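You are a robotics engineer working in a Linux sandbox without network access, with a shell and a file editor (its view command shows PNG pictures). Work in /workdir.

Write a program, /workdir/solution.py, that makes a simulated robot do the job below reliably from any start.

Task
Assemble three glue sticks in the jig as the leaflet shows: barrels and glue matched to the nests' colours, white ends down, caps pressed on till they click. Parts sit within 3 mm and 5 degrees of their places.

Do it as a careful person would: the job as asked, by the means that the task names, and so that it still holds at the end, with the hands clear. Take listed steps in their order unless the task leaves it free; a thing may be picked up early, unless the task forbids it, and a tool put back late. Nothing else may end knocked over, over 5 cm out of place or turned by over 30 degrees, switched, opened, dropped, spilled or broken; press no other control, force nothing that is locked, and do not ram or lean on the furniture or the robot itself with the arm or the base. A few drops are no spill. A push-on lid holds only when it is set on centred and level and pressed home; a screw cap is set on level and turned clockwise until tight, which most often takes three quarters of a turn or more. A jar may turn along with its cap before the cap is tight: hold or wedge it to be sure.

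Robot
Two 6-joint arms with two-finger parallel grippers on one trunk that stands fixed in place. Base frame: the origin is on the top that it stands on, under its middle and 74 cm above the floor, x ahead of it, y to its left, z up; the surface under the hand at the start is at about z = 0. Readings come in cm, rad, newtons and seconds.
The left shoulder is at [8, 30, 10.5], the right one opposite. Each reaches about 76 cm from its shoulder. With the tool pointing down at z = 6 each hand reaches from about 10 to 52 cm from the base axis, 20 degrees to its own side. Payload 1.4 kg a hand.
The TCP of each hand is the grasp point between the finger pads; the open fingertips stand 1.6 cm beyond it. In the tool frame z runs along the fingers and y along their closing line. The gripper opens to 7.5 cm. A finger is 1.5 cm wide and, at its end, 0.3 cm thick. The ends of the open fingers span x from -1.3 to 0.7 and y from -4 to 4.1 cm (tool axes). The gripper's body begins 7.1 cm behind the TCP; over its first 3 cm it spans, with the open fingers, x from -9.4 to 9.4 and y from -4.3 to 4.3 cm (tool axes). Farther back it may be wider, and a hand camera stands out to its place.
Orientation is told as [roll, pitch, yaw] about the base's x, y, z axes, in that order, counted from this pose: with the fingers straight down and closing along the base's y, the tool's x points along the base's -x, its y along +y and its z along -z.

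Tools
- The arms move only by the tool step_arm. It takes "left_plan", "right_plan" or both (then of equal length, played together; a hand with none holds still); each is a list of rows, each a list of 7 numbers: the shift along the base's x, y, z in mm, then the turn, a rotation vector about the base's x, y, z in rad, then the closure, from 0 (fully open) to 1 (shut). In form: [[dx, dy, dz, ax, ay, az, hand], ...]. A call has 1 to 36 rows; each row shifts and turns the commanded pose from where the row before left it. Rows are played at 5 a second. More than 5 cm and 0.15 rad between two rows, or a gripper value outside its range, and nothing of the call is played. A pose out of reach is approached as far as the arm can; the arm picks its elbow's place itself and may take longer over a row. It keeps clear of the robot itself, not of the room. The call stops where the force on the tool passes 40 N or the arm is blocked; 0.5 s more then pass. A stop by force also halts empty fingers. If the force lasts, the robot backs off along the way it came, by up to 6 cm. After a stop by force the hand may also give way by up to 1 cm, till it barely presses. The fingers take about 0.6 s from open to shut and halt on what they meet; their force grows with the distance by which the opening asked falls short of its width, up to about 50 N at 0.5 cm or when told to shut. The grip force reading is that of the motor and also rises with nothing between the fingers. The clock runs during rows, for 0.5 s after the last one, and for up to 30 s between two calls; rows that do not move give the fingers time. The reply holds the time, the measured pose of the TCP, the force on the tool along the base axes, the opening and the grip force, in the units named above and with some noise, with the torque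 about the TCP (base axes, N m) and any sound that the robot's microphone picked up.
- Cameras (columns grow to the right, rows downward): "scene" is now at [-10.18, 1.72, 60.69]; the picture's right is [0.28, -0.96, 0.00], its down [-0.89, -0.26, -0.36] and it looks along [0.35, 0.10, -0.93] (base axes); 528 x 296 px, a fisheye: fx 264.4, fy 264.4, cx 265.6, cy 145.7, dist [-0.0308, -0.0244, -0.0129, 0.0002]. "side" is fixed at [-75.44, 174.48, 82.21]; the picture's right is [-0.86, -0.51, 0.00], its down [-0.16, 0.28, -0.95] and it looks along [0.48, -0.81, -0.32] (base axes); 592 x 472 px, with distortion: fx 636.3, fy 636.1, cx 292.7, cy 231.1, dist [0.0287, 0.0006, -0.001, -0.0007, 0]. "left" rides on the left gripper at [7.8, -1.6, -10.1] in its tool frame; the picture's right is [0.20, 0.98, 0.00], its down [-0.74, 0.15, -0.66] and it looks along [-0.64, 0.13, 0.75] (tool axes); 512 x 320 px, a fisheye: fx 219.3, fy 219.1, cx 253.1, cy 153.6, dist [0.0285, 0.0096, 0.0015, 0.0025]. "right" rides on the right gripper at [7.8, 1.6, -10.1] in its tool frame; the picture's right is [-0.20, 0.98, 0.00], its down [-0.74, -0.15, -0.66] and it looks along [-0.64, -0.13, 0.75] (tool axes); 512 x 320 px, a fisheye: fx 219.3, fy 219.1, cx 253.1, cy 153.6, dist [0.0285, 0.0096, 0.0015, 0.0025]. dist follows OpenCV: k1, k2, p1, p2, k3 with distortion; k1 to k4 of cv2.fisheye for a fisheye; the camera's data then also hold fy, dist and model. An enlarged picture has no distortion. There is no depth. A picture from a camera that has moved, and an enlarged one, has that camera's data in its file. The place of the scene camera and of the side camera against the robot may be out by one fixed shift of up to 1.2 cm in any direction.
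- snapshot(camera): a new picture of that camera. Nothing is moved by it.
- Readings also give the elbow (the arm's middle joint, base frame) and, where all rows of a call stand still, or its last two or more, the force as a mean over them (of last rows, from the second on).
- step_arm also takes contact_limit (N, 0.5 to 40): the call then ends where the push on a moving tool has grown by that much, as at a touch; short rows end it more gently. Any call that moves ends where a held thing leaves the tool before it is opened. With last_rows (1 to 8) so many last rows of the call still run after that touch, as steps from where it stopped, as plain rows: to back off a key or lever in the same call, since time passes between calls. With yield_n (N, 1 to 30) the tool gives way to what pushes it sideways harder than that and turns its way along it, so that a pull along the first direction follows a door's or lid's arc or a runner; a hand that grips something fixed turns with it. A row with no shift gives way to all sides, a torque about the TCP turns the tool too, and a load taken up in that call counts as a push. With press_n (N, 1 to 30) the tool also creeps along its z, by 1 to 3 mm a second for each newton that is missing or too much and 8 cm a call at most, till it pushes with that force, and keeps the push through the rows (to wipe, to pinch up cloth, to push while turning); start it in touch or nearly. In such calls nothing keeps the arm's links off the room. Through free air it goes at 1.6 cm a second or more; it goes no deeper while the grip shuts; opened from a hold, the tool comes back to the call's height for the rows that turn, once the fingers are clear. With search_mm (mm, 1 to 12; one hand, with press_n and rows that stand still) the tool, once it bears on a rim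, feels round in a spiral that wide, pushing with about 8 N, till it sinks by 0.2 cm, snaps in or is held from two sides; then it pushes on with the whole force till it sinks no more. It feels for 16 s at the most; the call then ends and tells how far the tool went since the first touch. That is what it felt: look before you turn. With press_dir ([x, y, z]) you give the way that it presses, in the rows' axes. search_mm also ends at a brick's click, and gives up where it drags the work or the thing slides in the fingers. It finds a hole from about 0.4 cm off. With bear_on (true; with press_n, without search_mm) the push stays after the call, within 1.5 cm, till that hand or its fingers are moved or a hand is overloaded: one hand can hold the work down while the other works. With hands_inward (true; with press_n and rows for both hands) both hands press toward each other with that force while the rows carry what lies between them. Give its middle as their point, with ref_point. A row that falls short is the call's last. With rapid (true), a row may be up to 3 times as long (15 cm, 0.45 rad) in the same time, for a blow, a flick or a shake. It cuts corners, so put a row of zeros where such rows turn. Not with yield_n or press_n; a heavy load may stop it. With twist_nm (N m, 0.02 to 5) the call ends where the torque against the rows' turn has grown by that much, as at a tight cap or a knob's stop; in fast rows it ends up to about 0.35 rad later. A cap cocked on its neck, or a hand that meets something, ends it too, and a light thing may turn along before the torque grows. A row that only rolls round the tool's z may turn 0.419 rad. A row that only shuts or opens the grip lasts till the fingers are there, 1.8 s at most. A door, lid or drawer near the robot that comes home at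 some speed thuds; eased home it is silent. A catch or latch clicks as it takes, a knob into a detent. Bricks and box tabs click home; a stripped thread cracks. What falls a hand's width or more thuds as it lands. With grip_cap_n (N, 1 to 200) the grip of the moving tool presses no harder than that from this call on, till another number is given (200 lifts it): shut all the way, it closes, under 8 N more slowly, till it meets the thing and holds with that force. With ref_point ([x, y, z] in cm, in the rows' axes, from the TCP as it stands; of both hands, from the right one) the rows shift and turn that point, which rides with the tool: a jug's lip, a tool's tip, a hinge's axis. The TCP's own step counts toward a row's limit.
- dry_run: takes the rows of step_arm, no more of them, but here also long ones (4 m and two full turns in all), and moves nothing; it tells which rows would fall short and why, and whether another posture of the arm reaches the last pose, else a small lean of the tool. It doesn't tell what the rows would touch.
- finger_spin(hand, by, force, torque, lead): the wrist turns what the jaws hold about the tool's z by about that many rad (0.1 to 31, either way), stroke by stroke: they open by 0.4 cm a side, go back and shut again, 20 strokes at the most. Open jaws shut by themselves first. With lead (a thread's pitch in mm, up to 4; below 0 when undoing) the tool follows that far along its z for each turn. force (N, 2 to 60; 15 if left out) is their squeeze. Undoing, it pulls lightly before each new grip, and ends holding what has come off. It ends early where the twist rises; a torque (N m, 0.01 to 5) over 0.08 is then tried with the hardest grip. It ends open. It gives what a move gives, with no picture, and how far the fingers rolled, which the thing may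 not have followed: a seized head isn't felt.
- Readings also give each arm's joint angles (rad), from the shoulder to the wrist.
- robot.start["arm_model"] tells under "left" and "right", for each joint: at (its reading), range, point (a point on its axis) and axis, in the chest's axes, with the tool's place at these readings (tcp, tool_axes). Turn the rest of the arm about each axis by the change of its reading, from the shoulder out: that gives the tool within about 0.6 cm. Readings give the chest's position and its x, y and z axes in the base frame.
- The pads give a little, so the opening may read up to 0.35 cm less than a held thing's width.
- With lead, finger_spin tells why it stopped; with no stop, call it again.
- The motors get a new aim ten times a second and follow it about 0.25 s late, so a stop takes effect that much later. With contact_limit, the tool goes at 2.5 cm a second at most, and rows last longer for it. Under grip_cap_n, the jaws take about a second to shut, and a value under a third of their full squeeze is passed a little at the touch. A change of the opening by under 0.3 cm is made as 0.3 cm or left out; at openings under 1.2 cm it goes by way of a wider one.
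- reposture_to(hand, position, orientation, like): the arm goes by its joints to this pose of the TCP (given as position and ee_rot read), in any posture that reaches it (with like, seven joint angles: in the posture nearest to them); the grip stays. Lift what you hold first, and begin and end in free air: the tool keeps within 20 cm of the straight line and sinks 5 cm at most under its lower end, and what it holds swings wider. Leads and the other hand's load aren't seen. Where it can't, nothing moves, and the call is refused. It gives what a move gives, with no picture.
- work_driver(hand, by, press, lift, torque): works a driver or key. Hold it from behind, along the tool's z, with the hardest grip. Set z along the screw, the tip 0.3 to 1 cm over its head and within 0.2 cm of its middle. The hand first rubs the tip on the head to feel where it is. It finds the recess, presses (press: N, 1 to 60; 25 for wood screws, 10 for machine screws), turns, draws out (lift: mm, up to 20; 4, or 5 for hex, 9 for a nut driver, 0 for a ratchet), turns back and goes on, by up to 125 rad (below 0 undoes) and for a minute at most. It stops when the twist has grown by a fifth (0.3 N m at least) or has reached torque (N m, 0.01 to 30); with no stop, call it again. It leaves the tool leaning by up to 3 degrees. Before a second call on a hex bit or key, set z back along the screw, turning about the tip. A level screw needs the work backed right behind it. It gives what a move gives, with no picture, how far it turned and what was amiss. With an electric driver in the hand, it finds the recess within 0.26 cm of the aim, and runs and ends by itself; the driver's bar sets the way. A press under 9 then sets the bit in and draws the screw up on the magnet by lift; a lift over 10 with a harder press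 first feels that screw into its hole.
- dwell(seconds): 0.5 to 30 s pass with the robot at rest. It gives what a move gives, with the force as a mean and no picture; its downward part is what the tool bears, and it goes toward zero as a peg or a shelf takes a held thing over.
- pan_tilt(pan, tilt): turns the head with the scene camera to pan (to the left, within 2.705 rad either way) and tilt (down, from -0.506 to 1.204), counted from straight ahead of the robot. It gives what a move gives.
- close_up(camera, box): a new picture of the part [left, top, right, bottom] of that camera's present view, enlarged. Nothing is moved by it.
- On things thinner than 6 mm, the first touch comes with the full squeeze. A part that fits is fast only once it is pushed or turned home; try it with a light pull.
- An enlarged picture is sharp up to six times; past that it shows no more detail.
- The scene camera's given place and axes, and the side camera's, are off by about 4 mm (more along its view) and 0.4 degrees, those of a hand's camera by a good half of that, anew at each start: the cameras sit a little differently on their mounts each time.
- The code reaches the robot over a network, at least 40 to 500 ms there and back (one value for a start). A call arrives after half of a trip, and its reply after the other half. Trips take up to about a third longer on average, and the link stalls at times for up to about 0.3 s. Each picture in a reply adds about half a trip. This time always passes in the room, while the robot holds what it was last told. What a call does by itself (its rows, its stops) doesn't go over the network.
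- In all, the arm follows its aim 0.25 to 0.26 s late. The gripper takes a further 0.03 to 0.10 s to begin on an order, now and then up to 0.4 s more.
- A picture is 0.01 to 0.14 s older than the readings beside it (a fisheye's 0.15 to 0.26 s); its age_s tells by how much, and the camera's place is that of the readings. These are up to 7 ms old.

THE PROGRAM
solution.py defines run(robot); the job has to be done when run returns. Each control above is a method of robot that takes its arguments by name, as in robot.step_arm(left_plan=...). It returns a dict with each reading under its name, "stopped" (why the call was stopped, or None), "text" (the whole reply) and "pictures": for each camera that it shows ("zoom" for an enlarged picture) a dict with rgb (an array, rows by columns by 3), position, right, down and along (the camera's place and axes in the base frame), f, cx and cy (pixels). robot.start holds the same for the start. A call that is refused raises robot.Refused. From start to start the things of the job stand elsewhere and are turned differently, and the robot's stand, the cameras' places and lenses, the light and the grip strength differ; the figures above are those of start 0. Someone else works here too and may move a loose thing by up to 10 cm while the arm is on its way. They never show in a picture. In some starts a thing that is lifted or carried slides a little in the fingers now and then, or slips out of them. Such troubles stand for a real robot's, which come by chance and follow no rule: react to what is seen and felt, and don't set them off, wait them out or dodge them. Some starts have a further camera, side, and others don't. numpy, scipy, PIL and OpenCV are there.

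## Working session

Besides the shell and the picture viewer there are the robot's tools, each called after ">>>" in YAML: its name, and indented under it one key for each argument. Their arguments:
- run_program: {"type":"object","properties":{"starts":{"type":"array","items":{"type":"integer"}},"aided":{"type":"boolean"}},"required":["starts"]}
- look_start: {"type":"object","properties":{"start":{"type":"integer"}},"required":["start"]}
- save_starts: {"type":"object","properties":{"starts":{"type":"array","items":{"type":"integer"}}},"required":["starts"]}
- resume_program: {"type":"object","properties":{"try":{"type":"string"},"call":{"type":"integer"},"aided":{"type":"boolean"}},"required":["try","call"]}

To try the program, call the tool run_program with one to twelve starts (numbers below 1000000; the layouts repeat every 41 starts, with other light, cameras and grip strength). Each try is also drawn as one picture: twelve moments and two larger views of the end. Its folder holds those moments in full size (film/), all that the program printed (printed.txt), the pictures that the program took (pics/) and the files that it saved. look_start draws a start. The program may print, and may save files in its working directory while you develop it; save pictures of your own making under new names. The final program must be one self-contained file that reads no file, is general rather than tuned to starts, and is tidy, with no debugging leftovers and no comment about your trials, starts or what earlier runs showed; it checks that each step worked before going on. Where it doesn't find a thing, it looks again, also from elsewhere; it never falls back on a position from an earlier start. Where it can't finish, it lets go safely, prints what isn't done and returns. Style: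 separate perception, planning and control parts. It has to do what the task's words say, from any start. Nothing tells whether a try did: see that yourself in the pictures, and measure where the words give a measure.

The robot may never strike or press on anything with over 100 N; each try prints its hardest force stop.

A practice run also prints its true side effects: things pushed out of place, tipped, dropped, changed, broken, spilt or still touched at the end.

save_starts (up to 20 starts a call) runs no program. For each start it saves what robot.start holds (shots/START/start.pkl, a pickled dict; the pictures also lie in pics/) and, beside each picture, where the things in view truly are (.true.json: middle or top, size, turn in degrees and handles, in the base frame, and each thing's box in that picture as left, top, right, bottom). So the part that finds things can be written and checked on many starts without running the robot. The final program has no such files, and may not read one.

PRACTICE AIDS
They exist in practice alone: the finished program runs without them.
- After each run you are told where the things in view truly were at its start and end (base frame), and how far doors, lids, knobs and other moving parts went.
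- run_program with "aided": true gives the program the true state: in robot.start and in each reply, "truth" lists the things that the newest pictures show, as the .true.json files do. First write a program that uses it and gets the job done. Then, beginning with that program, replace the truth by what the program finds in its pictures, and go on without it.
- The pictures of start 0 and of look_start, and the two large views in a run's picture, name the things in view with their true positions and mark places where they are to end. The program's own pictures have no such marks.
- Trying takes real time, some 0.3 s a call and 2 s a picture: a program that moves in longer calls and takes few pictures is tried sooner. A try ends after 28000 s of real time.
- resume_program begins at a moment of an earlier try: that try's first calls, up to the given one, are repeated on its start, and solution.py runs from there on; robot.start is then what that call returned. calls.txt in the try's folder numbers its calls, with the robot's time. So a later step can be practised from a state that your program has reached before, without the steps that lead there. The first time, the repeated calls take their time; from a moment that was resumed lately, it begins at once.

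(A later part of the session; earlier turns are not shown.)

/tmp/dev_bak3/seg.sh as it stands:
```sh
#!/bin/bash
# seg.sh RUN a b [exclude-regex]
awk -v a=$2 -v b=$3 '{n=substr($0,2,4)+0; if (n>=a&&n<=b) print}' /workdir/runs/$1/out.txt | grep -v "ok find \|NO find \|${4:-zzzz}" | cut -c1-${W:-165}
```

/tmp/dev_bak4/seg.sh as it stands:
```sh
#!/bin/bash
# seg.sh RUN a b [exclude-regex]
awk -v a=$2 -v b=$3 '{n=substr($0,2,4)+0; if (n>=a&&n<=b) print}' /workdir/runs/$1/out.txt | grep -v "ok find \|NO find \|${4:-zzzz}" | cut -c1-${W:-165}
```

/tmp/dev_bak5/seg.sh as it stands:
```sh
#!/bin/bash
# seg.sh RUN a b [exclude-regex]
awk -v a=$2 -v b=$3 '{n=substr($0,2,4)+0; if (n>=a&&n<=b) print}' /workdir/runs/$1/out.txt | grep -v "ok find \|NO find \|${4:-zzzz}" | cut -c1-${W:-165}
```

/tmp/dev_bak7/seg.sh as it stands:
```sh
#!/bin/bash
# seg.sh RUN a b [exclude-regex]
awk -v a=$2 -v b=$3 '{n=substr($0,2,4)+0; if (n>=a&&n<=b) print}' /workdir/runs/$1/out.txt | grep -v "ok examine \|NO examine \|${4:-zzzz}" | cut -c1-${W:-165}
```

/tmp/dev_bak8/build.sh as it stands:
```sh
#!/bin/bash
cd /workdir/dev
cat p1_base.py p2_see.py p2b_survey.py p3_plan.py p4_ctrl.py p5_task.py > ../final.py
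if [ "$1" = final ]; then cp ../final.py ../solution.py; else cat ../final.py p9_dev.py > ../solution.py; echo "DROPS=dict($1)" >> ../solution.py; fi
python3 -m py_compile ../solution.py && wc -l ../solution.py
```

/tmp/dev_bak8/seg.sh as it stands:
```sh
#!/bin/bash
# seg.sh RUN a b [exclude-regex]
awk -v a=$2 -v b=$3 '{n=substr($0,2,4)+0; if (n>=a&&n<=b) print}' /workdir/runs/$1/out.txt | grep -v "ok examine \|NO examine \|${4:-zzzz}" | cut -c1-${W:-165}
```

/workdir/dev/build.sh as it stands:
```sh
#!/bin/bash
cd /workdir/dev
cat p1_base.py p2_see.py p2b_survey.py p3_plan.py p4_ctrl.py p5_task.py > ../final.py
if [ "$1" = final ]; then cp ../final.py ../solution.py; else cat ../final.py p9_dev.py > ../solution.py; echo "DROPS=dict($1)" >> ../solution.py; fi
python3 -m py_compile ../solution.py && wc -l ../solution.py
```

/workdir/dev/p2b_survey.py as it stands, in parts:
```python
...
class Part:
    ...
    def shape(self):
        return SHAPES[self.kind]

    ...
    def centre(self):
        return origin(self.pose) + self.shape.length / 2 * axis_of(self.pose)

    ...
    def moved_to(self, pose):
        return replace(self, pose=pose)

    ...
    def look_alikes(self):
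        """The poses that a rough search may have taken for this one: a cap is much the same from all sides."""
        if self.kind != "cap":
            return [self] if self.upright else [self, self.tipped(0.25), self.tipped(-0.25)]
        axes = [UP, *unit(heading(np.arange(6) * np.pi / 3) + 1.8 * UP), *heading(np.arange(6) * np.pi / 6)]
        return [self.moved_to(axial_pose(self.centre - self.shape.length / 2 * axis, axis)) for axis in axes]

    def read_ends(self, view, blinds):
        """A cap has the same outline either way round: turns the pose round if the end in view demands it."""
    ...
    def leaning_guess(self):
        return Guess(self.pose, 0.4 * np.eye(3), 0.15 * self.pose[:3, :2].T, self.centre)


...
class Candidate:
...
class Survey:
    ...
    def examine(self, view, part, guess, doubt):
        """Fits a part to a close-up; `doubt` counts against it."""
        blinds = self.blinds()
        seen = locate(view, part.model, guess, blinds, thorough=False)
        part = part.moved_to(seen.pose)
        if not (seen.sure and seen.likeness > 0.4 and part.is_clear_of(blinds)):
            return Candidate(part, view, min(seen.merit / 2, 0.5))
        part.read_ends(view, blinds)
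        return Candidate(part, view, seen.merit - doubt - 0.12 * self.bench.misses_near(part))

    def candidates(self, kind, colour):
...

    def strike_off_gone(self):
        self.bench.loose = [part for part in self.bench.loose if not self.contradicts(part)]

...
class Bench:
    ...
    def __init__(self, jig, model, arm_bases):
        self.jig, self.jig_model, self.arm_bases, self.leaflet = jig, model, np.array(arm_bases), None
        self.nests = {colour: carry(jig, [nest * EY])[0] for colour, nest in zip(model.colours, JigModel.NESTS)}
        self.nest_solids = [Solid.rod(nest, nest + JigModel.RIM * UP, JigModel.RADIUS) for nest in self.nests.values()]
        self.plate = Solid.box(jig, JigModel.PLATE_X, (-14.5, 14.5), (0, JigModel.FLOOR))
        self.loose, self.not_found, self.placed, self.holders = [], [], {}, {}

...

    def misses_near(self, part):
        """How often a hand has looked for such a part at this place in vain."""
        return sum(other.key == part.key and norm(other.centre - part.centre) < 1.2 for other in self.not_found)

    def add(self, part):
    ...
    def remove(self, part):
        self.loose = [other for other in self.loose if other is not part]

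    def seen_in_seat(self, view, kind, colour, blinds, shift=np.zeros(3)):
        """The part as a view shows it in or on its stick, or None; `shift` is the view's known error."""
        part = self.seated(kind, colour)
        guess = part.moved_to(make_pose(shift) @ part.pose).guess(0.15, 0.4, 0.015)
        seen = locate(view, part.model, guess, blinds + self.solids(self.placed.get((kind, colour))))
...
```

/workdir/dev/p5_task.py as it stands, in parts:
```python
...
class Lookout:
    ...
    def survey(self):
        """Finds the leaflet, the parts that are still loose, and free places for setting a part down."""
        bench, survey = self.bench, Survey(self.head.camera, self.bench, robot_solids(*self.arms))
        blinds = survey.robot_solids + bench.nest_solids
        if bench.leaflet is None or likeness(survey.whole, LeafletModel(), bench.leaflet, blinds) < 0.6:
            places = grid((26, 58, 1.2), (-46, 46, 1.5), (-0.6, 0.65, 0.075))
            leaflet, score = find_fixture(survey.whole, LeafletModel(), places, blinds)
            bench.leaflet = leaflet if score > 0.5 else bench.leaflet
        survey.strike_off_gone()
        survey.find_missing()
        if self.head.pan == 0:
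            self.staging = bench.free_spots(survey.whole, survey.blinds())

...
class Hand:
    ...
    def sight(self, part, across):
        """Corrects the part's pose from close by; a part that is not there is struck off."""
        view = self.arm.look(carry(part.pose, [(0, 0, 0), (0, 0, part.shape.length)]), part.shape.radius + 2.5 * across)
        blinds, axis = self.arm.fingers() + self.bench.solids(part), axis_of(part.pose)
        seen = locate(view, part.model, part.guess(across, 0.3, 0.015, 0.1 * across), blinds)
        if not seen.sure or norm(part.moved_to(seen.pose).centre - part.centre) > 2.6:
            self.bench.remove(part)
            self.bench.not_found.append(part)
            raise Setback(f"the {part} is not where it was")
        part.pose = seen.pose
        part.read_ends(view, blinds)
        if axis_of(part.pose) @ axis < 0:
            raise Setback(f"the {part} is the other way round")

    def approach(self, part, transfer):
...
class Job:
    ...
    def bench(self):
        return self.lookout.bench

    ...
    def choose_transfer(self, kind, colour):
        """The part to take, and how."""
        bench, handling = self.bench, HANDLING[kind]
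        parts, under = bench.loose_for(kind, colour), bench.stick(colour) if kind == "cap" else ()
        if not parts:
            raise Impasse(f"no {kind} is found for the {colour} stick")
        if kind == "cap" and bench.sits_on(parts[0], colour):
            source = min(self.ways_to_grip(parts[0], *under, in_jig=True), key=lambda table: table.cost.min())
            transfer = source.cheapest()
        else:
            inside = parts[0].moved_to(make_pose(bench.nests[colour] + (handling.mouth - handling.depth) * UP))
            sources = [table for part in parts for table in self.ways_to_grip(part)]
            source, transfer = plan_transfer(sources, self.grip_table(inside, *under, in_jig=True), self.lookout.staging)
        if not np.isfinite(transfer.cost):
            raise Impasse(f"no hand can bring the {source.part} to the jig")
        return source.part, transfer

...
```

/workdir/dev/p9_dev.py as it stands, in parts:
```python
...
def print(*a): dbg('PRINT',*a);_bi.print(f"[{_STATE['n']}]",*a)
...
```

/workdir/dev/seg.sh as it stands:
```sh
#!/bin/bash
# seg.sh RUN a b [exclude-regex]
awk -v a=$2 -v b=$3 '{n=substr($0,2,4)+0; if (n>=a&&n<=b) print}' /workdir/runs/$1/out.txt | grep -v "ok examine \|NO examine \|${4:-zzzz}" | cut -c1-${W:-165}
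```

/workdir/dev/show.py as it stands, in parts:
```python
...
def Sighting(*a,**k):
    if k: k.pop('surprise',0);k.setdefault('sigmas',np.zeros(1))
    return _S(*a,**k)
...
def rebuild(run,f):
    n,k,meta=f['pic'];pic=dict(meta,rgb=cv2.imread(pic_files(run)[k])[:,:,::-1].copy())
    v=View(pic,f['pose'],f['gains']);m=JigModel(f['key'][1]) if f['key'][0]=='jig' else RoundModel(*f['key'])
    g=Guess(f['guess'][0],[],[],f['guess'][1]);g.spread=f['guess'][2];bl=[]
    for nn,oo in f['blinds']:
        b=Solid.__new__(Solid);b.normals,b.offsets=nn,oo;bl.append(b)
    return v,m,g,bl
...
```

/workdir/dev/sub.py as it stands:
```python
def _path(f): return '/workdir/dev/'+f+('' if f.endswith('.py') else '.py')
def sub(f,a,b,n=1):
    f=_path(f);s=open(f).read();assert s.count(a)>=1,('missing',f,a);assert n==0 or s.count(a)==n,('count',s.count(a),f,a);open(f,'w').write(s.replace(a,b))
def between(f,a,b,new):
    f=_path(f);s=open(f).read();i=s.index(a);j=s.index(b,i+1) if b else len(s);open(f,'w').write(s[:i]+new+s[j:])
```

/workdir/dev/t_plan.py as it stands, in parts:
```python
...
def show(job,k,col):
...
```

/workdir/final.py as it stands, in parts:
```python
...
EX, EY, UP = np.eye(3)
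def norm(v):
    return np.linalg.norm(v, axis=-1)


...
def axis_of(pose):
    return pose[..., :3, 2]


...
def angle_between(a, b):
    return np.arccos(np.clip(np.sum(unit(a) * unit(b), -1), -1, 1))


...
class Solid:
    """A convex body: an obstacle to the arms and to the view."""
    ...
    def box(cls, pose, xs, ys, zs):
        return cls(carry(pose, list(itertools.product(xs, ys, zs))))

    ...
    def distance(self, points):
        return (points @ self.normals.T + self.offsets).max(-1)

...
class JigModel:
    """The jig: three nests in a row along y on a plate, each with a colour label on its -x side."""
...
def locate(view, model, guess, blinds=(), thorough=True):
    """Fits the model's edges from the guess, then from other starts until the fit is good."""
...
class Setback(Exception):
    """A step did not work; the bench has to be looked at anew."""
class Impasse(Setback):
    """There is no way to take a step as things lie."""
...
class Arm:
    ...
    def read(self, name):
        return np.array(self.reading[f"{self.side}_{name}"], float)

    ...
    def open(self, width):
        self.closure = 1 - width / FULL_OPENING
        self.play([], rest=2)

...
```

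```bash
cd /workdir && W=200 dev/seg.sh 028_start159 470 587 "settle\|find_in_fingers\|find_mouth" | tail -32; grep -n "find_jig" runs/028_start159/out.txt runs/028_start154/out.txt | cut -c1-220
```

```text
[ 501   949] inspect [26.54 -4.16  2.08] axis [ 0.83  0.55 -0.05]
[ 502   949] survey leaflet [45.35 -9.74 -3.73] spots 19 cap [ 36.8 -35.2   1.7]; cap [ 36.6 -29.2   1.8]; cap [26.5 -4.2  2.1]
[ 502   949] choose_transfer cap [ 36.63 -29.18   1.76] right cost 0.7 stage None
[ 505   960]   ok sight cap None like 0.51 sup 0.66 n 65 d [-0.33  0.32 -0.15] 1.4deg centre [ 36.33 -28.83   1.62] tilt 1.2 true [37.2, -28.9, 1.9] 0
[ 507   962]   ok sight cap None like 0.48 sup 0.66 n 65 d [ 0.01 -0.04  0.01] 0.1deg centre [ 36.34 -28.87   1.63] tilt 1.3 true [37.2, -28.9, 1.9] 0
[ 512   969] take right cap cost 0.7 w 3.47 gamma 14 in_tool [0.6  0.03 1.97]
[ 525   982] line_up off [0.04 0.02 0.53] tilt 0.3 shift [-0.08  0.08  0.02] in_tool [ 0.65 -0.01  1.94]
[ 530   987] lower cap insert short -0.00 off [-0.16  0.09 -0.  ] F [-2.4 -4.  -2.5]
[ 535   992]    >> step_arm heard: snap
[ 536   993] press True foot [27.42 -0.01  9.9 ] Fmax 19.5 F [-0.2 -0.3  3.1]
[ 539   995]   ok seen_in_seat cap None like 0.17 sup 0.84 n 65 d [ 0.02  0.17 -0.12] 0.4deg centre [27.47  0.07 11.4 ] tilt 0.4 true [28.0, 0.0, 11.5] 0
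[ 540  1000] place cap purple
[ 541  1000] survey leaflet [45.35 -9.74 -3.73] spots 19 cap [ 36.8 -35.2   1.7]; cap [26.5 -4.2  2.1]
[ 541  1000] choose_transfer cap [ 36.83 -35.21   1.71] right cost 1.7 stage None
[ 544  1008]   ok sight cap None like 0.53 sup 0.55 n 54 d [-0.27  0.2  -0.05] 1.1deg centre [ 36.57 -34.99   1.66] tilt 1.1 true [37.3, -34.9, 1.9] 0
[ 546  1010]   ok sight cap None like 0.58 sup 0.64 n 63 d [-0.02  0.13 -0.01] 0.3deg centre [ 36.56 -34.86   1.65] tilt 1.3 true [37.3, -34.9, 1.9] 0
[ 552  1018] take right cap cost 1.7 w 3.39 gamma 15 in_tool [ 0.71 -0.03  2.06]
[ 567  1034] line_up off [-0.04  0.02  0.58] tilt 0.4 shift [0.17 0.15 0.1 ] in_tool [0.74 0.03 2.01]
[ 572  1039] lower cap insert short 0.05 off [-0.18 -0.07  0.05] F [2.  3.2 1.6]
[ 577  1043]    >> step_arm heard: snap
[ 579  1046] press True foot [27.2   7.34  9.97] Fmax 17.0 F [1.9 2.6 2.9]
[ 582  1048]   NO seen_in_seat cap None like -0.02 sup 0.71 n 53 d [-0.14  0.05 -0.12] 0.4deg centre [27.57  7.52 11.48] tilt 0.4 true [28.0, 7.4, 11.5] 0
[ 585  1054]   ok seen_in_seat cap None like 0.44 sup 0.78 n 64 d [ 0.06 -0.05 -0.15] 0.8deg centre [27.61  7.26 11.35] tilt 0.8 true [28.0, 7.4, 11.5] 0
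[ 585  1054] place cap yellow
[ 586  1054] survey leaflet [45.35 -9.74 -3.73] spots 19 cap [26.5 -4.2  2.1]
[ 586  1054] choose_transfer raised no hand can bring the cap to the jig
[ 586  1054] PRINT Setback: no hand can bring the cap to the jig
[ 586  1054] check_seat cap blue
[ 587  1054] survey leaflet [45.35 -9.74 -3.73] spots 19 cap [26.5 -4.2  2.1]
[ 587  1054] choose_transfer raised no hand can bring the cap to the jig
[ 587  1054] PRINT Setback: no hand can bring the cap to the jig
[ 587  1054] check_seat cap blue
runs/028_start159/out.txt:1:[   5    10]   ok find_jig jig  like 1.00 sup 0.92 n 552 d [-0.69 -0.04  0.77] 0.3deg
runs/028_start159/out.txt:2:[   5    10] find_jig (True, array([27.52, -0.18, -0.  ]), np.float64(-0.0012), ('yellow', 'purple', 'blue'), array([1., 1., 1.]), array([ 0.  ,  0.  , -0.77]))
runs/028_start154/out.txt:1:[   5    10]   ok find_jig jig  like 1.00 sup 0.92 n 553 d [-0.49 -0.25  0.3 ] 0.3deg
runs/028_start154/out.txt:2:[   5    10] find_jig (True, array([28.96,  9.34, -0.  ]), np.float64(-0.0083), ('yellow', 'purple', 'blue'), array([1.  , 1.  , 1.01]), array([ 0. ,  0. , -0.3]))
```

```bash
cd /workdir && grep -n "examine cap\|DROP cap\|end open" runs/028_start154/out.txt | tail -8 | cut -c1-200; grep -n "examine cap\|DROP cap\|end open" runs/028_start159/out.txt | tail -8 | cut -c1-200; python3 - <<'E'
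import pickle,numpy as np
for g in ('028_start154','028_start159'):
    L=pickle.load(open('/workdir/runs/'+g+'/log.pkl','rb'))
    fs=[f for f in L['fits'] if f['who']=='examine' and f['key'][0]=='cap' and f['pic'][0]>100]
    print(g,len(fs))
    for f in fs:
        r=f['result'];p=r['pose'];c=p[:3,3]+1.45*p[:3,2];m=r['support']+.5*r['likeness']
        if m>0.8: print('  ',f['pic'][0],c.round(1),p[:3,2].round(2),round(r['likeness'],2),round(r['support'],2),r['count'])
E
```

```text
240:[ 340   605]   ok examine cap None like 0.55 sup 0.70 n 57 d [0.03 0.11 0.29] 12.6deg centre [27.63 14.13  2.19] tilt 41.3 true [34.2, 3.6, 1.5] 180
241:[ 340   605]   ok examine cap None like 0.44 sup 0.74 n 67 d [0.05 0.17 0.01] 1.1deg centre [27.71 13.9   2.09] tilt 28.6 true [34.2, 3.6, 1.5] 180
242:[ 340   605]   ok examine cap None like 0.60 sup 0.66 n 52 d [-0.01 -0.44 -0.57] 14.2deg centre [27.6  13.32  1.86] tilt 75.8 true [34.2, 3.6, 1.5] 180
243:[ 340   605]     end open? None [26.2  13.32  1.51] cos 0.28
244:[ 340   605]   ok examine cap None like 0.57 sup 0.67 n 56 d [-0.24  0.15  0.06] 10.5deg centre [27.68 13.88  2.14] tilt 90.1 true [34.2, 3.6, 1.5] 180
245:[ 340   605]   NO examine cap None like 0.70 sup 0.66 n 21 d [-0.03  0.01 -0.01] 1.3deg centre [28.78  5.9   1.78] tilt 1.3 true [34.2, 3.6, 1.5] 180
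246:[ 340   605]   ok examine cap None like 0.63 sup 0.77 n 53 d [-0.9   0.04 -0.79] 9.2deg centre [27.86  5.94  1.23] tilt 80.8 true [34.2, 3.6, 1.5] 180
247:[ 340   605]   ok examine cap None like 0.70 sup 0.71 n 41 d [-0.88  0.53 -0.25] 10.0deg centre [27.86  6.34  1.31] tilt 99.0 true [34.2, 3.6, 1.5] 180
436:[ 498   922]     end open? None [32.77 10.17  1.88] cos 0.59
437:[ 498   922]   ok examine cap None like 0.47 sup 0.88 n 57 d [-0.02  0.55 -0.11] 22.7deg centre [34.22 10.35  1.87] tilt 90.7 true [34.3, 11.0, 1.8] 90
438:[ 498   922]     end open? None [32.78 10.16  1.89] cos 0.60
439:[ 498   922]   ok examine cap None like 0.25 sup 0.86 n 36 d [-0.27  0.32 -0.23] 4.4deg centre [28.   -3.41  1.53] tilt 31.0 true [34.3, 11.0, 1.8] 90
440:[ 498   922]   ok examine cap None like 0.44 sup 0.86 n 30 d [-0.13  0.17 -0.15] 4.6deg centre [28.07 -3.64  1.62] tilt 30.9 true [34.3, 11.0, 1.8] 90
441:[ 498   922]   NO examine cap None like 0.29 sup 0.87 n 27 d [-0.11 -0.05 -0.  ] 2.1deg centre [28.21 -3.87  1.74] tilt 91.8 true [34.3, 11.0, 1.8] 90
442:[ 498   922]   ok examine cap None like 0.44 sup 0.74 n 37 d [ 0.09 -0.24  0.1 ] 4.4deg centre [26.54 -4.16  2.08] tilt 92.9 true [34.3, 11.0, 1.8] 90
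443:[ 498   922]     end open? None [25.34 -4.96  2.16] cos 0.38
028_start154 163
   330 [27.6 13.6  2.1] [ 1.   -0.07  0.02] 0.77 0.53 43
   330 [27.6 13.6  2. ] [ 1.   -0.07  0.02] 0.77 0.53 43
   330 [27.4 13.4  1.8] [0.97 0.23 0.01] 0.79 0.41 36
   330 [27.7 13.5  1.9] [ 0.48  0.87 -0.04] 0.75 0.43 31
   330 [28.3  5.6  2.4] [0.58 0.06 0.82] 0.63 0.6 33
   330 [27.6  5.8  2. ] [0.99 0.01 0.12] 0.71 0.46 35
   330 [28.1  5.4  2.3] [-0.1   0.99  0.1 ] 0.58 0.54 37
   330 [29.5  5.8  1.7] [-0.19 -0.09  0.98] 0.55 0.54 25
   330 [29.6  6.   1.7] [0.51 0.04 0.86] 0.45 0.6 31
   330 [28.5  6.1  1. ] [-0.88  0.3  -0.37] 0.56 0.57 34
   335 [27.8 13.6  2.1] [1.   0.06 0.01] 0.57 0.55 43
   335 [27.5  6.   2.1] [-0.79  0.61  0.  ] 0.61 0.59 33
   335 [28.8  5.9  1.8] [ 0. -0.  1.] 0.68 0.64 21
   337 [27.4  6.2  2. ] [-0.71  0.7  -0.  ] 0.72 0.57 35
   337 [27.7 13.8  2.1] [ 0.99 -0.14  0.01] 0.64 0.54 43
   337 [28.7  5.9  1.8] [-0.  0.  1.] 0.73 0.55 18
   337 [29.3 13.2  1.8] [ 0. -0.  1.] 0.5 0.57 25
   339 [27.2  5.8  2. ] [-0.72  0.7   0.02] 0.63 0.57 39
   340 [27.4  6.1  2. ] [-0.74  0.67 -0.  ] 0.71 0.5 32
   340 [28.7  6.   1.8] [ 0. -0.  1.] 0.7 0.47 16
   340 [29.2 13.2  1.8] [ 0. -0.  1.] 0.56 0.58 25
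   337 [27.7  6.4  2.2] [0.4  0.48 0.78] 0.66 0.62 37
   337 [27.5  6.6  2.2] [-0.22  0.43  0.88] 0.44 0.69 56
   337 [27.5  6.2  2.1] [-0.29 -0.4   0.87] 0.43 0.7 47
   337 [27.4  5.7  1.9] [0.99 0.01 0.12] 0.61 0.57 41
   337 [27.1  6.   1.8] [0.86 0.5  0.07] 0.64 0.66 55
   337 [27.6  6.1  2.1] [-0.5   0.86  0.08] 0.48 0.71 42
   337 [27.4  6.3  2. ] [-0.87  0.47 -0.12] 0.74 0.55 36
   335 [27.5  5.9  1.9] [-0.13 -0.06  0.99] 0.39 0.73 56
   335 [27.5  5.8  2. ] [ 0.51 -0.07  0.86] 0.58 0.58 36
   335 [27.7  6.4  2.2] [0.42 0.45 0.79] 0.63 0.55 33
   335 [27.4  6.4  2.1] [-0.13  0.53  0.83] 0.45 0.73 56
   335 [28.   5.8  2.3] [-0.47  0.03  0.88] 0.1 0.8 43
   335 [27.5  6.2  2.1] [-0.3  -0.37  0.88] 0.35 0.74 49
   335 [27.4  5.8  1.9] [ 0.99 -0.    0.16] 0.61 0.74 55
   335 [27.2  6.3  1.8] [0.77 0.61 0.17] 0.53 0.59 50
   335 [27.4  6.3  2.1] [ 0.45  0.89 -0.05] 0.5 0.71 49
   335 [27.6  6.2  2.2] [-0.45  0.89 -0.01] 0.55 0.73 44
   335 [27.4  6.2  2. ] [-0.9   0.41 -0.16] 0.75 0.65 43
   339 [27.4  6.1  2.2] [ 0.58 -0.03  0.81] 0.6 0.59 36
   339 [27.2  6.3  2. ] [0.31 0.48 0.82] 0.52 0.64 54
   339 [27.3  6.4  2.2] [-0.16  0.51  0.84] 0.42 0.77 60
   339 [27.3  5.8  2.1] [-0.27 -0.38  0.89] 0.35 0.71 52
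   339 [27.5  5.6  2.2] [ 0.28 -0.56  0.78] 0.37 0.65 43
   339 [27.3  5.2  2. ] [ 0.98 -0.02  0.19] 0.57 0.63 50
   339 [27.2  6.   2. ] [0.84 0.51 0.19] 0.6 0.62 47
   339 [27.3  6.   2.1] [0.41 0.91 0.06] 0.41 0.61 47
   339 [27.4  5.6  2.1] [-0.12  0.99 -0.  ] 0.45 0.59 33
   339 [27.3  6.   2.1] [-0.39  0.92  0.04] 0.5 0.65 44
   339 [27.1  6.   2. ] [-0.85  0.52 -0.1 ] 0.68 0.67 52
   337 [27.7 13.3  1.9] [ 0.63 -0.08  0.77] 0.54 0.6 39
   337 [28.  14.5  2.6] [0.33 0.55 0.77] 0.54 0.71 50
   337 [27.6 14.1  2.2] [-0.28  0.6   0.75] 0.55 0.7 57
   337 [27.7 13.9  2.1] [-0.48 -0.02  0.88] 0.44 0.74 67
   337 [27.6 13.3  1.9] [0.97 0.   0.24] 0.6 0.66 52
   337 [27.1 13.5  1.6] [0.83 0.55 0.11] 0.52 0.58 52
   337 [27.6 14.   2.2] [ 0.37  0.92 -0.12] 0.6 0.64 53
   337 [27.7 13.9  2.1] [ 0.18  0.98 -0.  ] 0.57 0.67 56
   337 [27.5 13.7  2. ] [-0.85  0.53 -0.08] 0.73 0.5 35
   335 [28.8  5.9  1.8] [ 0.02 -0.01  1.  ] 0.7 0.66 21
   335 [28.8  6.1  1.9] [ 0.53 -0.01  0.85] 0.56 0.62 21
   335 [28.5  6.2  1.7] [-0.36  0.46  0.82] 0.29 0.69 37
   335 [28.5  5.9  1.6] [-0.49  0.06  0.87] 0.19 0.73 35
   335 [28.5  5.6  1.6] [-0.3  -0.41  0.86] 0.21 0.71 45
   335 [28.8  5.8  1.8] [ 0.35 -0.49  0.8 ] 0.36 0.68 30
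   335 [27.9  5.9  1.2] [ 0.99 -0.01  0.16] 0.63 0.77 53
   335 [27.8  5.9  1.2] [0.88 0.45 0.16] 0.73 0.58 34
   335 [28.6  6.1  1.7] [ 0.54  0.84 -0.01] 0.34 0.77 33
   335 [28.8  5.7  1.8] [-0.57  0.82  0.11] 0.4 0.72 31
   335 [27.9  6.3  1.3] [-0.89  0.43 -0.16] 0.7 0.71 41
028_start159 479
   445 [33.9 10.9  1.7] [ 0. -0.  1.] 0.67 0.47 28
   445 [34.  10.9  1.6] [ 0.14 -0.06  0.99] 0.62 0.59 35
   445 [34.  10.8  1.7] [ 0.34 -0.04  0.94] 0.59 0.71 41
   445 [33.9 10.9  1.8] [-0.17 -0.16  0.97] 0.68 0.48 29
   445 [34.  10.8  1.6] [ 0.29 -0.19  0.94] 0.62 0.53 31
   445 [34.  10.8  1.6] [ 1.    0.09 -0.01] 0.46 0.65 37
   445 [34.  10.8  1.6] [ 0.99  0.13 -0.01] 0.38 0.67 39
   445 [33.9 10.7  1.7] [-1.    0.01  0.01] 0.49 0.62 35
   442 [34.  10.8  1.6] [ 0.15 -0.09  0.99] 0.66 0.73 43
   442 [33.9 10.8  1.8] [ 0.37 -0.05  0.93] 0.61 0.88 51
   442 [33.9 10.8  1.8] [-0.18 -0.11  0.98] 0.7 0.6 35
   442 [34.  10.8  1.7] [-0.12 -0.28  0.95] 0.65 0.58 34
   442 [34.  10.8  1.6] [ 0.99  0.12 -0.01] 0.42 0.84 49
   442 [34.  10.8  1.6] [ 0.99  0.13 -0.02] 0.4 0.86 50
   442 [33.1 10.6  2.8] [ 0.17 -0.08  0.98] 0.57 0.67 38
   456 [33.9 10.9  1.7] [-0. -0.  1.] 0.64 0.49 29
   456 [34.  10.9  1.6] [ 0.14 -0.06  0.99] 0.64 0.63 37
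   456 [33.9 10.8  1.8] [ 0.39 -0.04  0.92] 0.61 0.69 40
   456 [34.  10.8  1.7] [0.33 0.12 0.94] 0.59 0.56 33
   456 [33.9 10.8  1.8] [-0.18 -0.1   0.98] 0.68 0.51 30
   456 [34.  10.8  1.7] [ 1.    0.09 -0.01] 0.47 0.67 38
   456 [34.  10.8  1.6] [ 0.99  0.13 -0.01] 0.39 0.71 41
   456 [33.5 10.5  1.4] [ 0.38  0.92 -0.06] 0.57 0.63 24
   456 [33.9 10.9  1.6] [-0.88  0.43  0.19] 0.68 0.48 29
   454 [34.  10.9  1.6] [ 0.14 -0.06  0.99] 0.62 0.71 42
   454 [34.  10.8  1.7] [ 0.33 -0.04  0.94] 0.6 0.9 52
   454 [33.9 10.8  1.8] [-0.17 -0.11  0.98] 0.72 0.64 37
   454 [33.9 10.8  1.8] [-0.16 -0.15  0.97] 0.69 0.64 37
   454 [33.9 10.6  1.7] [ 0.18 -0.46  0.87] 0.63 0.5 28
   454 [34.  10.8  1.6] [ 0.99  0.11 -0.01] 0.42 0.84 49
   454 [34.  10.8  1.6] [ 0.99  0.12 -0.01] 0.42 0.86 50
   454 [33.5 10.5  1.4] [ 0.39  0.92 -0.11] 0.48 0.58 22
   456 [33.7 10.8  2. ] [ 0.15 -0.06  0.99] 0.6 0.59 35
   456 [33.7 10.6  2.2] [ 0.38 -0.16  0.91] 0.61 0.74 42
   456 [33.6 10.8  2.2] [-0.19 -0.11  0.98] 0.7 0.52 30
   456 [33.7 10.7  2. ] [ 0.27 -0.19  0.94] 0.62 0.54 31
   456 [33.7 10.7  2. ] [1.   0.08 0.  ] 0.48 0.68 39
   456 [33.8 10.8  2. ] [ 0.99  0.13 -0.  ] 0.39 0.71 41
   466 [33.9 10.8  1.7] [ 0. -0.  1.] 0.68 0.47 27
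   466 [34.  10.8  1.6] [ 0.15 -0.08  0.99] 0.62 0.71 42
   466 [33.9 10.8  1.8] [ 0.36 -0.05  0.93] 0.61 0.86 50
   466 [33.9 10.8  1.8] [-0.17 -0.13  0.98] 0.71 0.6 35
   466 [34.  10.9  1.7] [-0.12 -0.29  0.95] 0.65 0.54 33
   466 [33.9 10.7  1.7] [ 0.28 -0.43  0.86] 0.65 0.5 28
   466 [34.  10.8  1.6] [ 0.99  0.11 -0.01] 0.42 0.84 49
   466 [34.  10.8  1.6] [ 0.99  0.13 -0.02] 0.4 0.86 50
   468 [34.  10.9  1.6] [ 0.14 -0.07  0.99] 0.63 0.58 34
   468 [34.  10.8  1.7] [ 0.36 -0.03  0.93] 0.59 0.71 41
   468 [33.9 10.9  1.8] [-0.17 -0.16  0.97] 0.68 0.47 28
   468 [34.  10.8  1.7] [ 0.31 -0.2   0.93] 0.61 0.58 33
   468 [34.  10.8  1.6] [ 1.    0.09 -0.01] 0.47 0.67 38
   468 [34.  10.8  1.6] [ 0.99  0.13 -0.02] 0.39 0.69 40
   468 [33.9 10.7  1.7] [-1.    0.01  0.01] 0.49 0.64 36
   466 [33.  10.6  2.9] [-0.03 -0.09  1.  ] 0.64 0.62 36
   466 [33.1 10.6  2.9] [ 0.43 -0.05  0.9 ] 0.59 0.84 49
   477 [34.  10.8  1.6] [ 0.15 -0.09  0.99] 0.66 0.73 43
   477 [34.  10.8  1.7] [ 0.36 -0.04  0.93] 0.61 0.86 50
   477 [33.9 10.8  1.8] [-0.18 -0.11  0.98] 0.71 0.64 37
   477 [33.9 10.8  1.7] [-0.12 -0.28  0.95] 0.64 0.54 33
   477 [34.  10.8  1.6] [ 0.99  0.12 -0.01] 0.41 0.84 49
   477 [34.  10.8  1.6] [ 0.99  0.13 -0.02] 0.4 0.86 50
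   479 [34.  10.9  1.6] [ 0.14 -0.06  0.99] 0.62 0.58 34
   479 [33.9 10.8  1.8] [ 0.37 -0.04  0.93] 0.61 0.69 40
   479 [33.9 10.9  1.8] [-0.17 -0.16  0.97] 0.67 0.47 28
   479 [34.  10.8  1.7] [ 0.33 -0.19  0.93] 0.61 0.61 35
   479 [34.  10.8  1.7] [ 1.    0.08 -0.  ] 0.5 0.63 36
   479 [34.  10.8  1.6] [ 0.99  0.13 -0.01] 0.39 0.66 38
   479 [33.5 10.4  1.3] [ 0.4   0.91 -0.05] 0.52 0.57 21
   479 [33.9 10.7  1.7] [-1.    0.01  0.02] 0.49 0.64 36
   477 [26.6  5.8  2.4] [-0.44  0.9  -0.07] 0.57 0.55 27
   488 [27.3  4.5  1.8] [-0. -0.  1.] 0.5 0.57 16
   488 [27.3  4.5  1.8] [-0.05  0.03  1.  ] 0.48 0.59 16
   488 [27.4  4.4  1.9] [ 0.56 -0.02  0.83] 0.56 0.83 20
   488 [27.3  4.6  1.8] [0.2  0.38 0.9 ] 0.49 0.72 18
   488 [27.2  4.6  1.8] [-0.44  0.43  0.79] 0.4 0.83 34
   488 [27.   4.4  1.6] [-0.56 -0.05  0.83] 0.33 0.81 30
   488 [27.2  4.4  1.8] [-0.43 -0.44  0.78] 0.4 0.78 29
   488 [27.3  4.3  1.8] [ 0.2  -0.45  0.87] 0.36 0.67 22
   488 [27.5  4.3  1.9] [ 1.    0.08 -0.05] 0.33 0.75 27
   488 [27.1  4.7  1.7] [0.62 0.78 0.07] 0.54 0.76 29
   488 [27.5  4.6  1.9] [-0.46  0.89  0.07] 0.52 0.67 20
   488 [27.1  4.4  1.7] [-0.87  0.49  0.01] 0.55 0.68 25
   487 [27.3  4.2  1.8] [ 0.57 -0.05  0.82] 0.6 0.88 22
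   487 [27.1  4.5  1.7] [-0.38  0.42  0.82] 0.29 0.86 36
   487 [27.1  4.2  1.6] [-0.55 -0.07  0.84] 0.28 0.81 34
   487 [27.5  4.4  1.9] [ 0.27 -0.51  0.82] 0.37 0.73 22
   487 [27.3  4.3  1.8] [1.   0.04 0.03] 0.57 0.66 21
   487 [27.4  5.   1.9] [ 0.67  0.73 -0.13] 0.4 0.67 24
   487 [27.2  3.9  1.7] [-0.11  0.99  0.01] 0.41 0.65 26
   487 [27.4  4.5  1.9] [-0.43  0.9   0.06] 0.58 0.55 17
   487 [27.3  4.5  1.8] [-0.85  0.53  0.05] 0.52 0.77 27
   486 [26.   5.5  2.6] [0.09 0.63 0.77] 0.63 0.62 42
   486 [25.3  4.   1.9] [ 0.99 -0.04 -0.1 ] 0.37 0.67 50
   491 [27.   4.4  1.8] [0.06 0.05 1.  ] 0.51 0.62 20
   491 [26.9  4.3  1.7] [0.49 0.01 0.87] 0.53 0.57 17
   491 [27.6  4.6  2.2] [0.37 0.44 0.82] 0.59 0.63 12
   491 [26.6  4.7  1.6] [-0.34  0.58  0.74] 0.34 0.89 50
   491 [27.   4.6  1.8] [-0.18 -0.41  0.89] 0.15 0.84 36
   491 [26.6  4.2  1.5] [0.96 0.04 0.28] 0.58 0.68 39
   491 [26.9  4.1  1.7] [0.86 0.5  0.05] 0.44 0.62 25
   491 [26.5  4.2  1.5] [0.46 0.88 0.09] 0.42 0.72 31
   491 [26.9  4.6  1.8] [-0.89  0.45  0.05] 0.48 0.8 32
   489 [27.2  4.6  1.3] [0.96 0.22 0.18] 0.51 0.56 36
   489 [28.   4.8  1.7] [-0.45  0.89  0.03] 0.49 0.62 24
   494 [34.3 10.4  1.7] [ 0. -0.  1.] 0.74 0.66 42
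   494 [34.1 10.3  2. ] [-1.   -0.06  0.  ] 0.52 0.81 52
   497 [26.5 -3.9  2.1] [0.97 0.24 0.02] 0.41 0.76 48
   497 [28.3 -3.8  1.8] [-0. -0.  1.] 0.41 0.68 17
   497 [26.7 -3.8  2.1] [ 1.   -0.01  0.05] 0.47 0.63 39
   497 [26.5 -3.7  2.1] [0.94 0.34 0.01] 0.48 0.7 47
   497 [26.4 -3.9  2. ] [-0.55  0.83  0.11] 0.39 0.63 32
   497 [26.4 -3.9  2. ] [-0.94  0.32 -0.13] 0.48 0.6 37
   494 [34.4 10.4  1.6] [0.13 0.01 0.99] 0.72 0.73 47
   494 [34.3 10.4  1.7] [0.32 0.04 0.95] 0.66 0.83 54
   494 [34.4 10.4  1.6] [0.21 0.08 0.97] 0.65 0.8 51
   494 [34.4 10.4  1.7] [-0.12  0.02  0.99] 0.71 0.63 40
   494 [34.3 10.4  1.8] [-0.17 -0.03  0.99] 0.77 0.59 37
   494 [34.3 10.4  1.7] [-0.16 -0.04  0.99] 0.79 0.6 38
   494 [34.4 10.3  1.6] [ 0.21 -0.44  0.87] 0.66 0.53 34
   494 [34.4 10.4  1.6] [ 0.99  0.12 -0.01] 0.5 0.85 55
   494 [34.4 10.4  1.6] [ 0.99  0.13 -0.01] 0.47 0.86 56
   494 [34.2 10.3  1.9] [0.13 0.01 0.99] 0.72 0.69 44
   494 [34.1 10.3  2.1] [0.33 0.04 0.94] 0.65 0.83 54
   494 [34.1 10.3  1.9] [0.17 0.06 0.98] 0.68 0.73 47
   494 [34.1 10.4  2. ] [-0.13  0.01  0.99] 0.72 0.65 41
   494 [34.  10.3  2. ] [-0.34 -0.06  0.94] 0.82 0.48 29
   494 [34.  10.3  2.1] [-0.17 -0.23  0.96] 0.69 0.48 32
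   494 [34.1 10.2  2. ] [ 0.22 -0.42  0.88] 0.64 0.53 33
   494 [34.2 10.3  1.9] [ 0.99  0.12 -0.01] 0.5 0.86 55
   494 [34.2 10.3  1.9] [ 0.99  0.13 -0.01] 0.47 0.88 57
   497 [28.4 -3.5  1.8] [0.02 0.06 1.  ] 0.42 0.68 28
   497 [28.3 -3.6  1.8] [ 0.43 -0.05  0.9 ] 0.39 0.7 16
   497 [28.  -3.4  1.5] [-0.51  0.07  0.86] 0.25 0.86 36
   497 [28.1 -3.6  1.6] [-0.32 -0.4   0.86] 0.44 0.86 30
   497 [27.4 -3.5  1.2] [0.99 0.1  0.08] 0.48 0.58 33
   497 [27.8 -3.9  1.5] [0.85 0.48 0.2 ] 0.52 0.67 18
   497 [28.2 -3.5  1.7] [0.61 0.76 0.23] 0.32 0.7 31
   497 [28.1 -3.7  1.6] [-0.01  0.99 -0.14] 0.1 0.8 24
   497 [28.2 -3.9  1.7] [-0.48  0.87 -0.03] 0.29 0.87 27
   497 [28.4 -3.4  1.8] [-0.83  0.55  0.1 ] 0.19 0.74 26
   495 [27.3 -4.   2.5] [0.62 0.01 0.79] 0.4 0.72 23
   495 [26.6 -4.   2.1] [-0.55  0.06  0.83] 0.23 0.76 41
   495 [26.4 -4.   2. ] [1.   0.04 0.08] 0.41 0.62 40
   495 [26.5 -4.2  2.1] [ 0.83  0.55 -0.05] 0.44 0.74 37
   495 [26.4 -4.   2. ] [-0.94  0.3  -0.17] 0.29 0.71 44
```

```bash
cd /workdir && W=180 dev/seg.sh 028_start159 430 501 "settle\|find_in_fingers\|find_mouth\|examine\|end open" | tail -30; python3 dev/multi.py 330 4 028_start154:335,337:examine 028_start159:442,495:examine; python3 dev/pics.py 2>&1 | tail -1; cat dev/pics.py
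```

```text
[ 431   764]   ok sight cap None like 0.69 sup 0.77 n 75 d [-0.02  0.01  0.01] 0.3deg centre [ 36.17 -22.95   1.68] tilt 1.0 true [37.0, -22.9, 1.9] 0
[ 436   771] take right cap cost 0.7 w 3.47 gamma 15 in_tool [0.77 0.08 2.07]
[ 436   771] DROP cap at row 7 of 13
[ 437   774]    >> step_arm heard: thud
[ 437   774] PRINT Setback: the right arm was stopped on its way: dropped on purpose
[ 440   778]   NO seen_in_seat cap None like 0.00 sup 0.21 n 16 d [-0.21 -0.11 -0.94] 0.2deg centre [27.29 -7.8  10.56] tilt 0.2 true [34.3, 11.0, 1.8] 90
[ 440   778] check_seat cap blue
[ 445   778] survey leaflet [45.35 -9.74 -3.73] spots 18 cap [ 36.8 -35.2   1.7]; cap [ 36.6 -29.2   1.8]; cap [33.9 10.8  1.8]
[ 448   804]   NO sight cap None like 0.34 sup 0.32 n 31 d [-0.82  0.03  0.11] 14.0deg centre [33.17 10.98  1.86] tilt 24.0 true [34.3, 11.0, 1.8] 90
[ 448   804] inspect raised the cap is not where it was
[ 448   804] PRINT Setback: the cap is not where it was
[ 452   810]   NO seen_in_seat cap None like -0.01 sup 0.16 n 16 d [-0.09  0.02 -0.49] 0.2deg centre [27.42 -7.66 11.01] tilt 0.2 true [34.3, 11.0, 1.8] 90
[ 452   810] check_seat cap blue
[ 457   810] survey leaflet [45.35 -9.74 -3.73] spots 18 cap [ 36.8 -35.2   1.7]; cap [ 36.6 -29.2   1.8]; cap [34.  10.8  1.7]
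[ 460   835]   NO sight cap None like 0.40 sup 0.34 n 33 d [-0.69  0.25 -0.09] 2.5deg centre [33.38 11.1   1.54] tilt 22.0 true [34.3, 11.0, 1.8] 90
[ 460   835] inspect raised the cap is not where it was
[ 460   835] PRINT Setback: the cap is not where it was
[ 464   842]   NO seen_in_seat cap None like 0.00 sup 0.17 n 14 d [-0.05  0.16 -0.48] 0.2deg centre [27.46 -7.52 11.02] tilt 0.2 true [34.3, 11.0, 1.8] 90
[ 464   842] check_seat cap blue
[ 468   842] survey leaflet [45.35 -9.74 -3.73] spots 18 cap [ 36.8 -35.2   1.7]; cap [ 36.6 -29.2   1.8]; cap [33.1 10.6  2.9]
[ 471   866]   NO sight cap None like 0.34 sup 0.34 n 33 d [-0.47  0.39 -0.36] 0.2deg centre [32.67 10.96  2.55] tilt 25.5 true [34.3, 11.0, 1.8] 90
[ 471   866] inspect raised the cap is not where it was
[ 471   866] PRINT Setback: the cap is not where it was
[ 475   872]   NO seen_in_seat cap None like 0.28 sup 0.22 n 19 d [-0.11  0.13 -0.66] 0.3deg centre [27.4  -0.06 10.84] tilt 0.3 true [34.3, 11.0, 1.8] 90
[ 475   872] check_seat cap purple
[ 480   872] survey leaflet [45.35 -9.74 -3.73] spots 19 cap [ 36.8 -35.2   1.7]; cap [ 36.6 -29.2   1.8]
[ 491   899] survey leaflet [45.35 -9.74 -3.73] spots 19 cap [ 36.8 -35.2   1.7]; cap [ 36.6 -29.2   1.8]
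[ 498   922] survey leaflet [45.35 -9.74 -3.73] spots 19 cap [ 36.8 -35.2   1.7]; cap [ 36.6 -29.2   1.8]; cap [26.5 -4.2  2.1]
[ 501   949] inspect [26.54 -4.16  2.08] axis [ 0.83  0.55 -0.05]
IndexError: list index out of range
# python3 dev/pics.py RUN a b width cols [camera filter]: the pictures of calls a..b
exec(open('/workdir/dev/show.py').read().split("if __name__")[0])
ims=[];w,cols=int(sys.argv[1]),int(sys.argv[2])
for spec in sys.argv[3:]:
    g,a,b,*flt=spec.split(':');run,L=load_run(g);P=pic_files(run);cs=[c for c in L['calls'] if c[4]]
    for k,c in enumerate(cs):
        if int(a)<=c[0]<=int(b) and (not flt or (c[1]+c[2].get('camera','')).startswith(tuple(flt))):
            im=cv2.imread(P[k]);h=int(w*0.625);s=min(w/im.shape[1],h/im.shape[0]);im=cv2.resize(im,None,fx=s,fy=s,interpolation=cv2.INTER_AREA)
            o=np.zeros((h,w,3),'u1');o[:im.shape[0],:im.shape[1]]=im[:h,:w];cv2.putText(o,f'{g[4:]} {c[0]}',(3,13),0,0.45,(0,0,255));ims.append(o)
sheet(ims,min(cols,len(ims)));print(len(ims))
```

View /workdir/view/m.png

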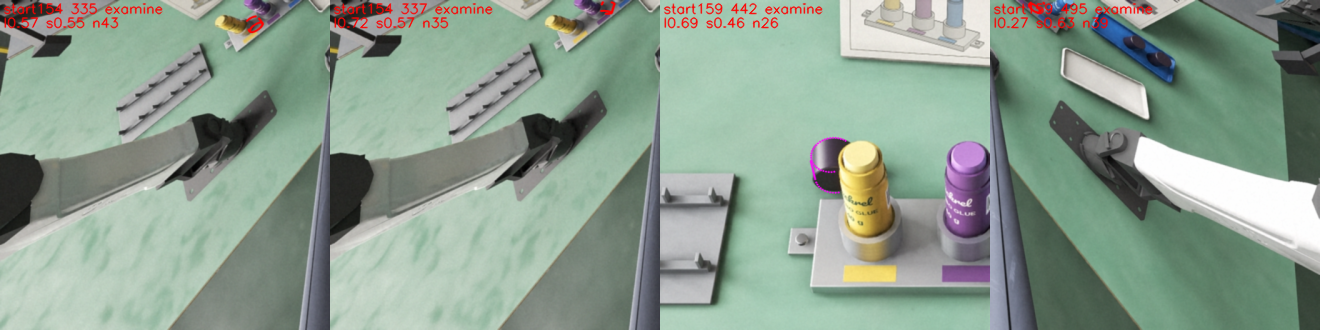

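```bash
cd /workdir/dev && python3 - <<'E'
exec(open('/workdir/dev/sub.py').read())
sub('p2b_survey.py','''        return Candidate(part, view, seen.merit - doubt - 0.12 * self.bench.misses_near(part))
''','''        return Candidate(part, view, seen.merit - doubt - self.bench.doubt_about(part))
''')
sub('p2b_survey.py','''    def misses_near(self, part):
        """How often a hand has looked for such a part at this place in vain."""
        return sum(other.key == part.key and norm(other.centre - part.centre) < 1.2 for other in self.not_found)
''','''    def doubt_about(self, part):
        """What speaks against a sighting: earlier ones at this place that led nowhere, or being sunk in the jig."""
        misses = sum(other.key == part.key and norm(other.centre - part.centre) < 1.2 for other in self.struck_off)
        plate = Solid.box(self.jig, JigModel.PLATE_X, JigModel.PLATE_Y, (0, JigModel.FLOOR + 0.75 * part.shape.radius))
        return 0.12 * misses + 0.25 * (plate.distance(part.centre) < 0)
''')
sub('p2b_survey.py','self.loose, self.not_found, self.placed','self.loose, self.struck_off, self.placed')
sub('p2b_survey.py','''        self.loose = [other for other in self.loose if other is not part]
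''','''        self.loose = [other for other in self.loose if other is not part]

    def strike_off(self, part):
        self.remove(part)
        self.struck_off.append(part)
''')
sub('p2b_survey.py','def strike_off_gone(self):','def forget_gone(self):')
sub('p5_task.py','survey.strike_off_gone()','survey.forget_gone()')
sub('p5_task.py','''        if not seen.sure or norm(part.moved_to(seen.pose).centre - part.centre) > 2.6:
            self.bench.remove(part)
            self.bench.not_found.append(part)
            raise Setback(f"the {part} is not where it was")
        part.pose = seen.pose
        part.read_ends(view, blinds)
        if axis_of(part.pose) @ axis < 0:
            raise Setback(f"the {part} is the other way round")
''','''        if not seen.sure:
            others = [locate(view, part.model, other.leaning_guess(), blinds, thorough=False) for other in part.look_alikes()]
            seen = max((other for other in others if other.merit > 0.95), key=lambda other: other.merit, default=seen)
        if not seen.sure or norm(part.moved_to(seen.pose).centre - part.centre) > 2.6:
            self.bench.strike_off(part)
            raise Setback(f"the {part} is not where it was")
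        part.pose = seen.pose
        if part.kind == "cap" and angle_between(axis_of(part.pose), axis) > 0.5:
            part.ends_known = False
        part.read_ends(view, blinds)
        if angle_between(axis_of(part.pose), axis) > 0.5:
            raise Setback(f"the {part} is turned otherwise than it seemed")
''')
sub('p5_task.py','''        if not np.isfinite(transfer.cost):
            raise Impasse(f"no hand can bring''','''        if not np.isfinite(transfer.cost):
            bench.strike_off(source.part)
            raise Impasse(f"no hand can bring''')
E
grep -n "not_found\|misses_near\|strike_off_gone" *.py | head; cd .. ; cat > dev/t_alike.py <<'E'
# python3 dev/t_alike.py RUN ...: for each failed `sight`, what the look-alikes give
exec(open('/workdir/dev/show.py').read().split("if __name__")[0])
import time
for g in sys.argv[1:]:
  for run in sorted(glob.glob('/workdir/runs/'+g)):
    if not os.path.exists(run+'/log.pkl'): continue
    L=pickle.load(open(run+'/log.pkl','rb'))
    for f in L['fits']:
        if f['who']=='sight' and not Sighting(**f['result']).sure:
            v,m,gg,bl=rebuild(run,f);part=Part(*f['key'],gg.pose);t0=time.time()
            o=[locate(v,m,x.leaning_guess(),bl,thorough=False) for x in part.look_alikes()];S=max(o,key=lambda s:s.merit*s.sure);q=part.moved_to(S.pose)
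            T=[t for t in f['truth'] or [] if t['name'].endswith(part.kind) and (part.colour is None or t['name'].startswith(part.colour))]
            T=min(T,key=lambda t:norm(np.array(t['centre'])-q.centre)) if T else None
            print(run[-12:],f['pic'][0],str(part),'merit %.2f sure %d'%(S.merit,S.sure),q.centre.round(1),'tilt %.0f'%np.degrees(angle_between(axis_of(S.pose),UP)),'true',T and (T['centre'],T['tilt']),'%.1fs'%(time.time()-t0))
E
dev/build.sh final; python3 dev/t_alike.py '028_*' '027_*' '026_*' '025_*' 2>&1 | tail -50
```

```text
2122 ../solution.py
028_start152 200 yellow barrel merit 0.52 sure 0 [27.5  2.   2.3] tilt 108 true ([28.9, 2.5, 2.6], 91) 0.8s
028_start152 341 blue core merit 0.57 sure 0 [ 35.2 -44.3   1.7] tilt 76 true ([30.5, -43.5, 2.2], 76) 0.6s
028_start152 501 cap merit 1.21 sure 1 [ 35.5 -49.3   2. ] tilt 1 true ([35.1, -49.2, 1.9], 0) 1.4s
028_start156 54 blue barrel merit 0.08 sure 0 [15.9 20.1  1.6] tilt 85 true ([11.1, 12.8, 1.7], 90) 0.8s
028_start157 240 purple core merit 0.16 sure 0 [ 26.  -54.1   1.5] tilt 92 true ([22.8, -50.8, 4.8], 0) 0.6s
028_start158 461 cap merit 0.71 sure 0 [17.3 -1.4  1.9] tilt 2 true ([17.0, -2.2, 1.8], 90) 1.1s
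028_start159 448 cap merit 1.08 sure 1 [33.4 11.   1.4] tilt 92 true ([34.3, 11.0, 1.8], 90) 1.7s
028_start159 460 cap merit 1.02 sure 1 [33.5 11.1  1.4] tilt 92 true ([34.3, 11.0, 1.8], 90) 2.0s
028_start159 471 cap merit 0.87 sure 1 [33.2 11.1  1.7] tilt 89 true ([34.3, 11.0, 1.8], 90) 1.9s
028_start161 240 blue barrel merit 0.31 sure 0 [ 28.5 -39.3   2. ] tilt 88 true ([64.2, -5.8, 1.6], 90) 1.1s
028_start161 637 blue barrel merit 0.43 sure 0 [ 17.5 -38.3   5.6] tilt 14 true ([64.2, -5.8, 1.6], 90) 0.2s
027_start147 158 purple barrel merit -0.02 sure 0 [16.  13.9  1.6] tilt 90 true ([17.4, 21.1, 1.7], 90) 1.0s
026_start137 664 cap merit 0.10 sure 0 [44.2 70.5  1.5] tilt 1 true ([28.0, 2.6, 11.5], 0) 1.9s
```

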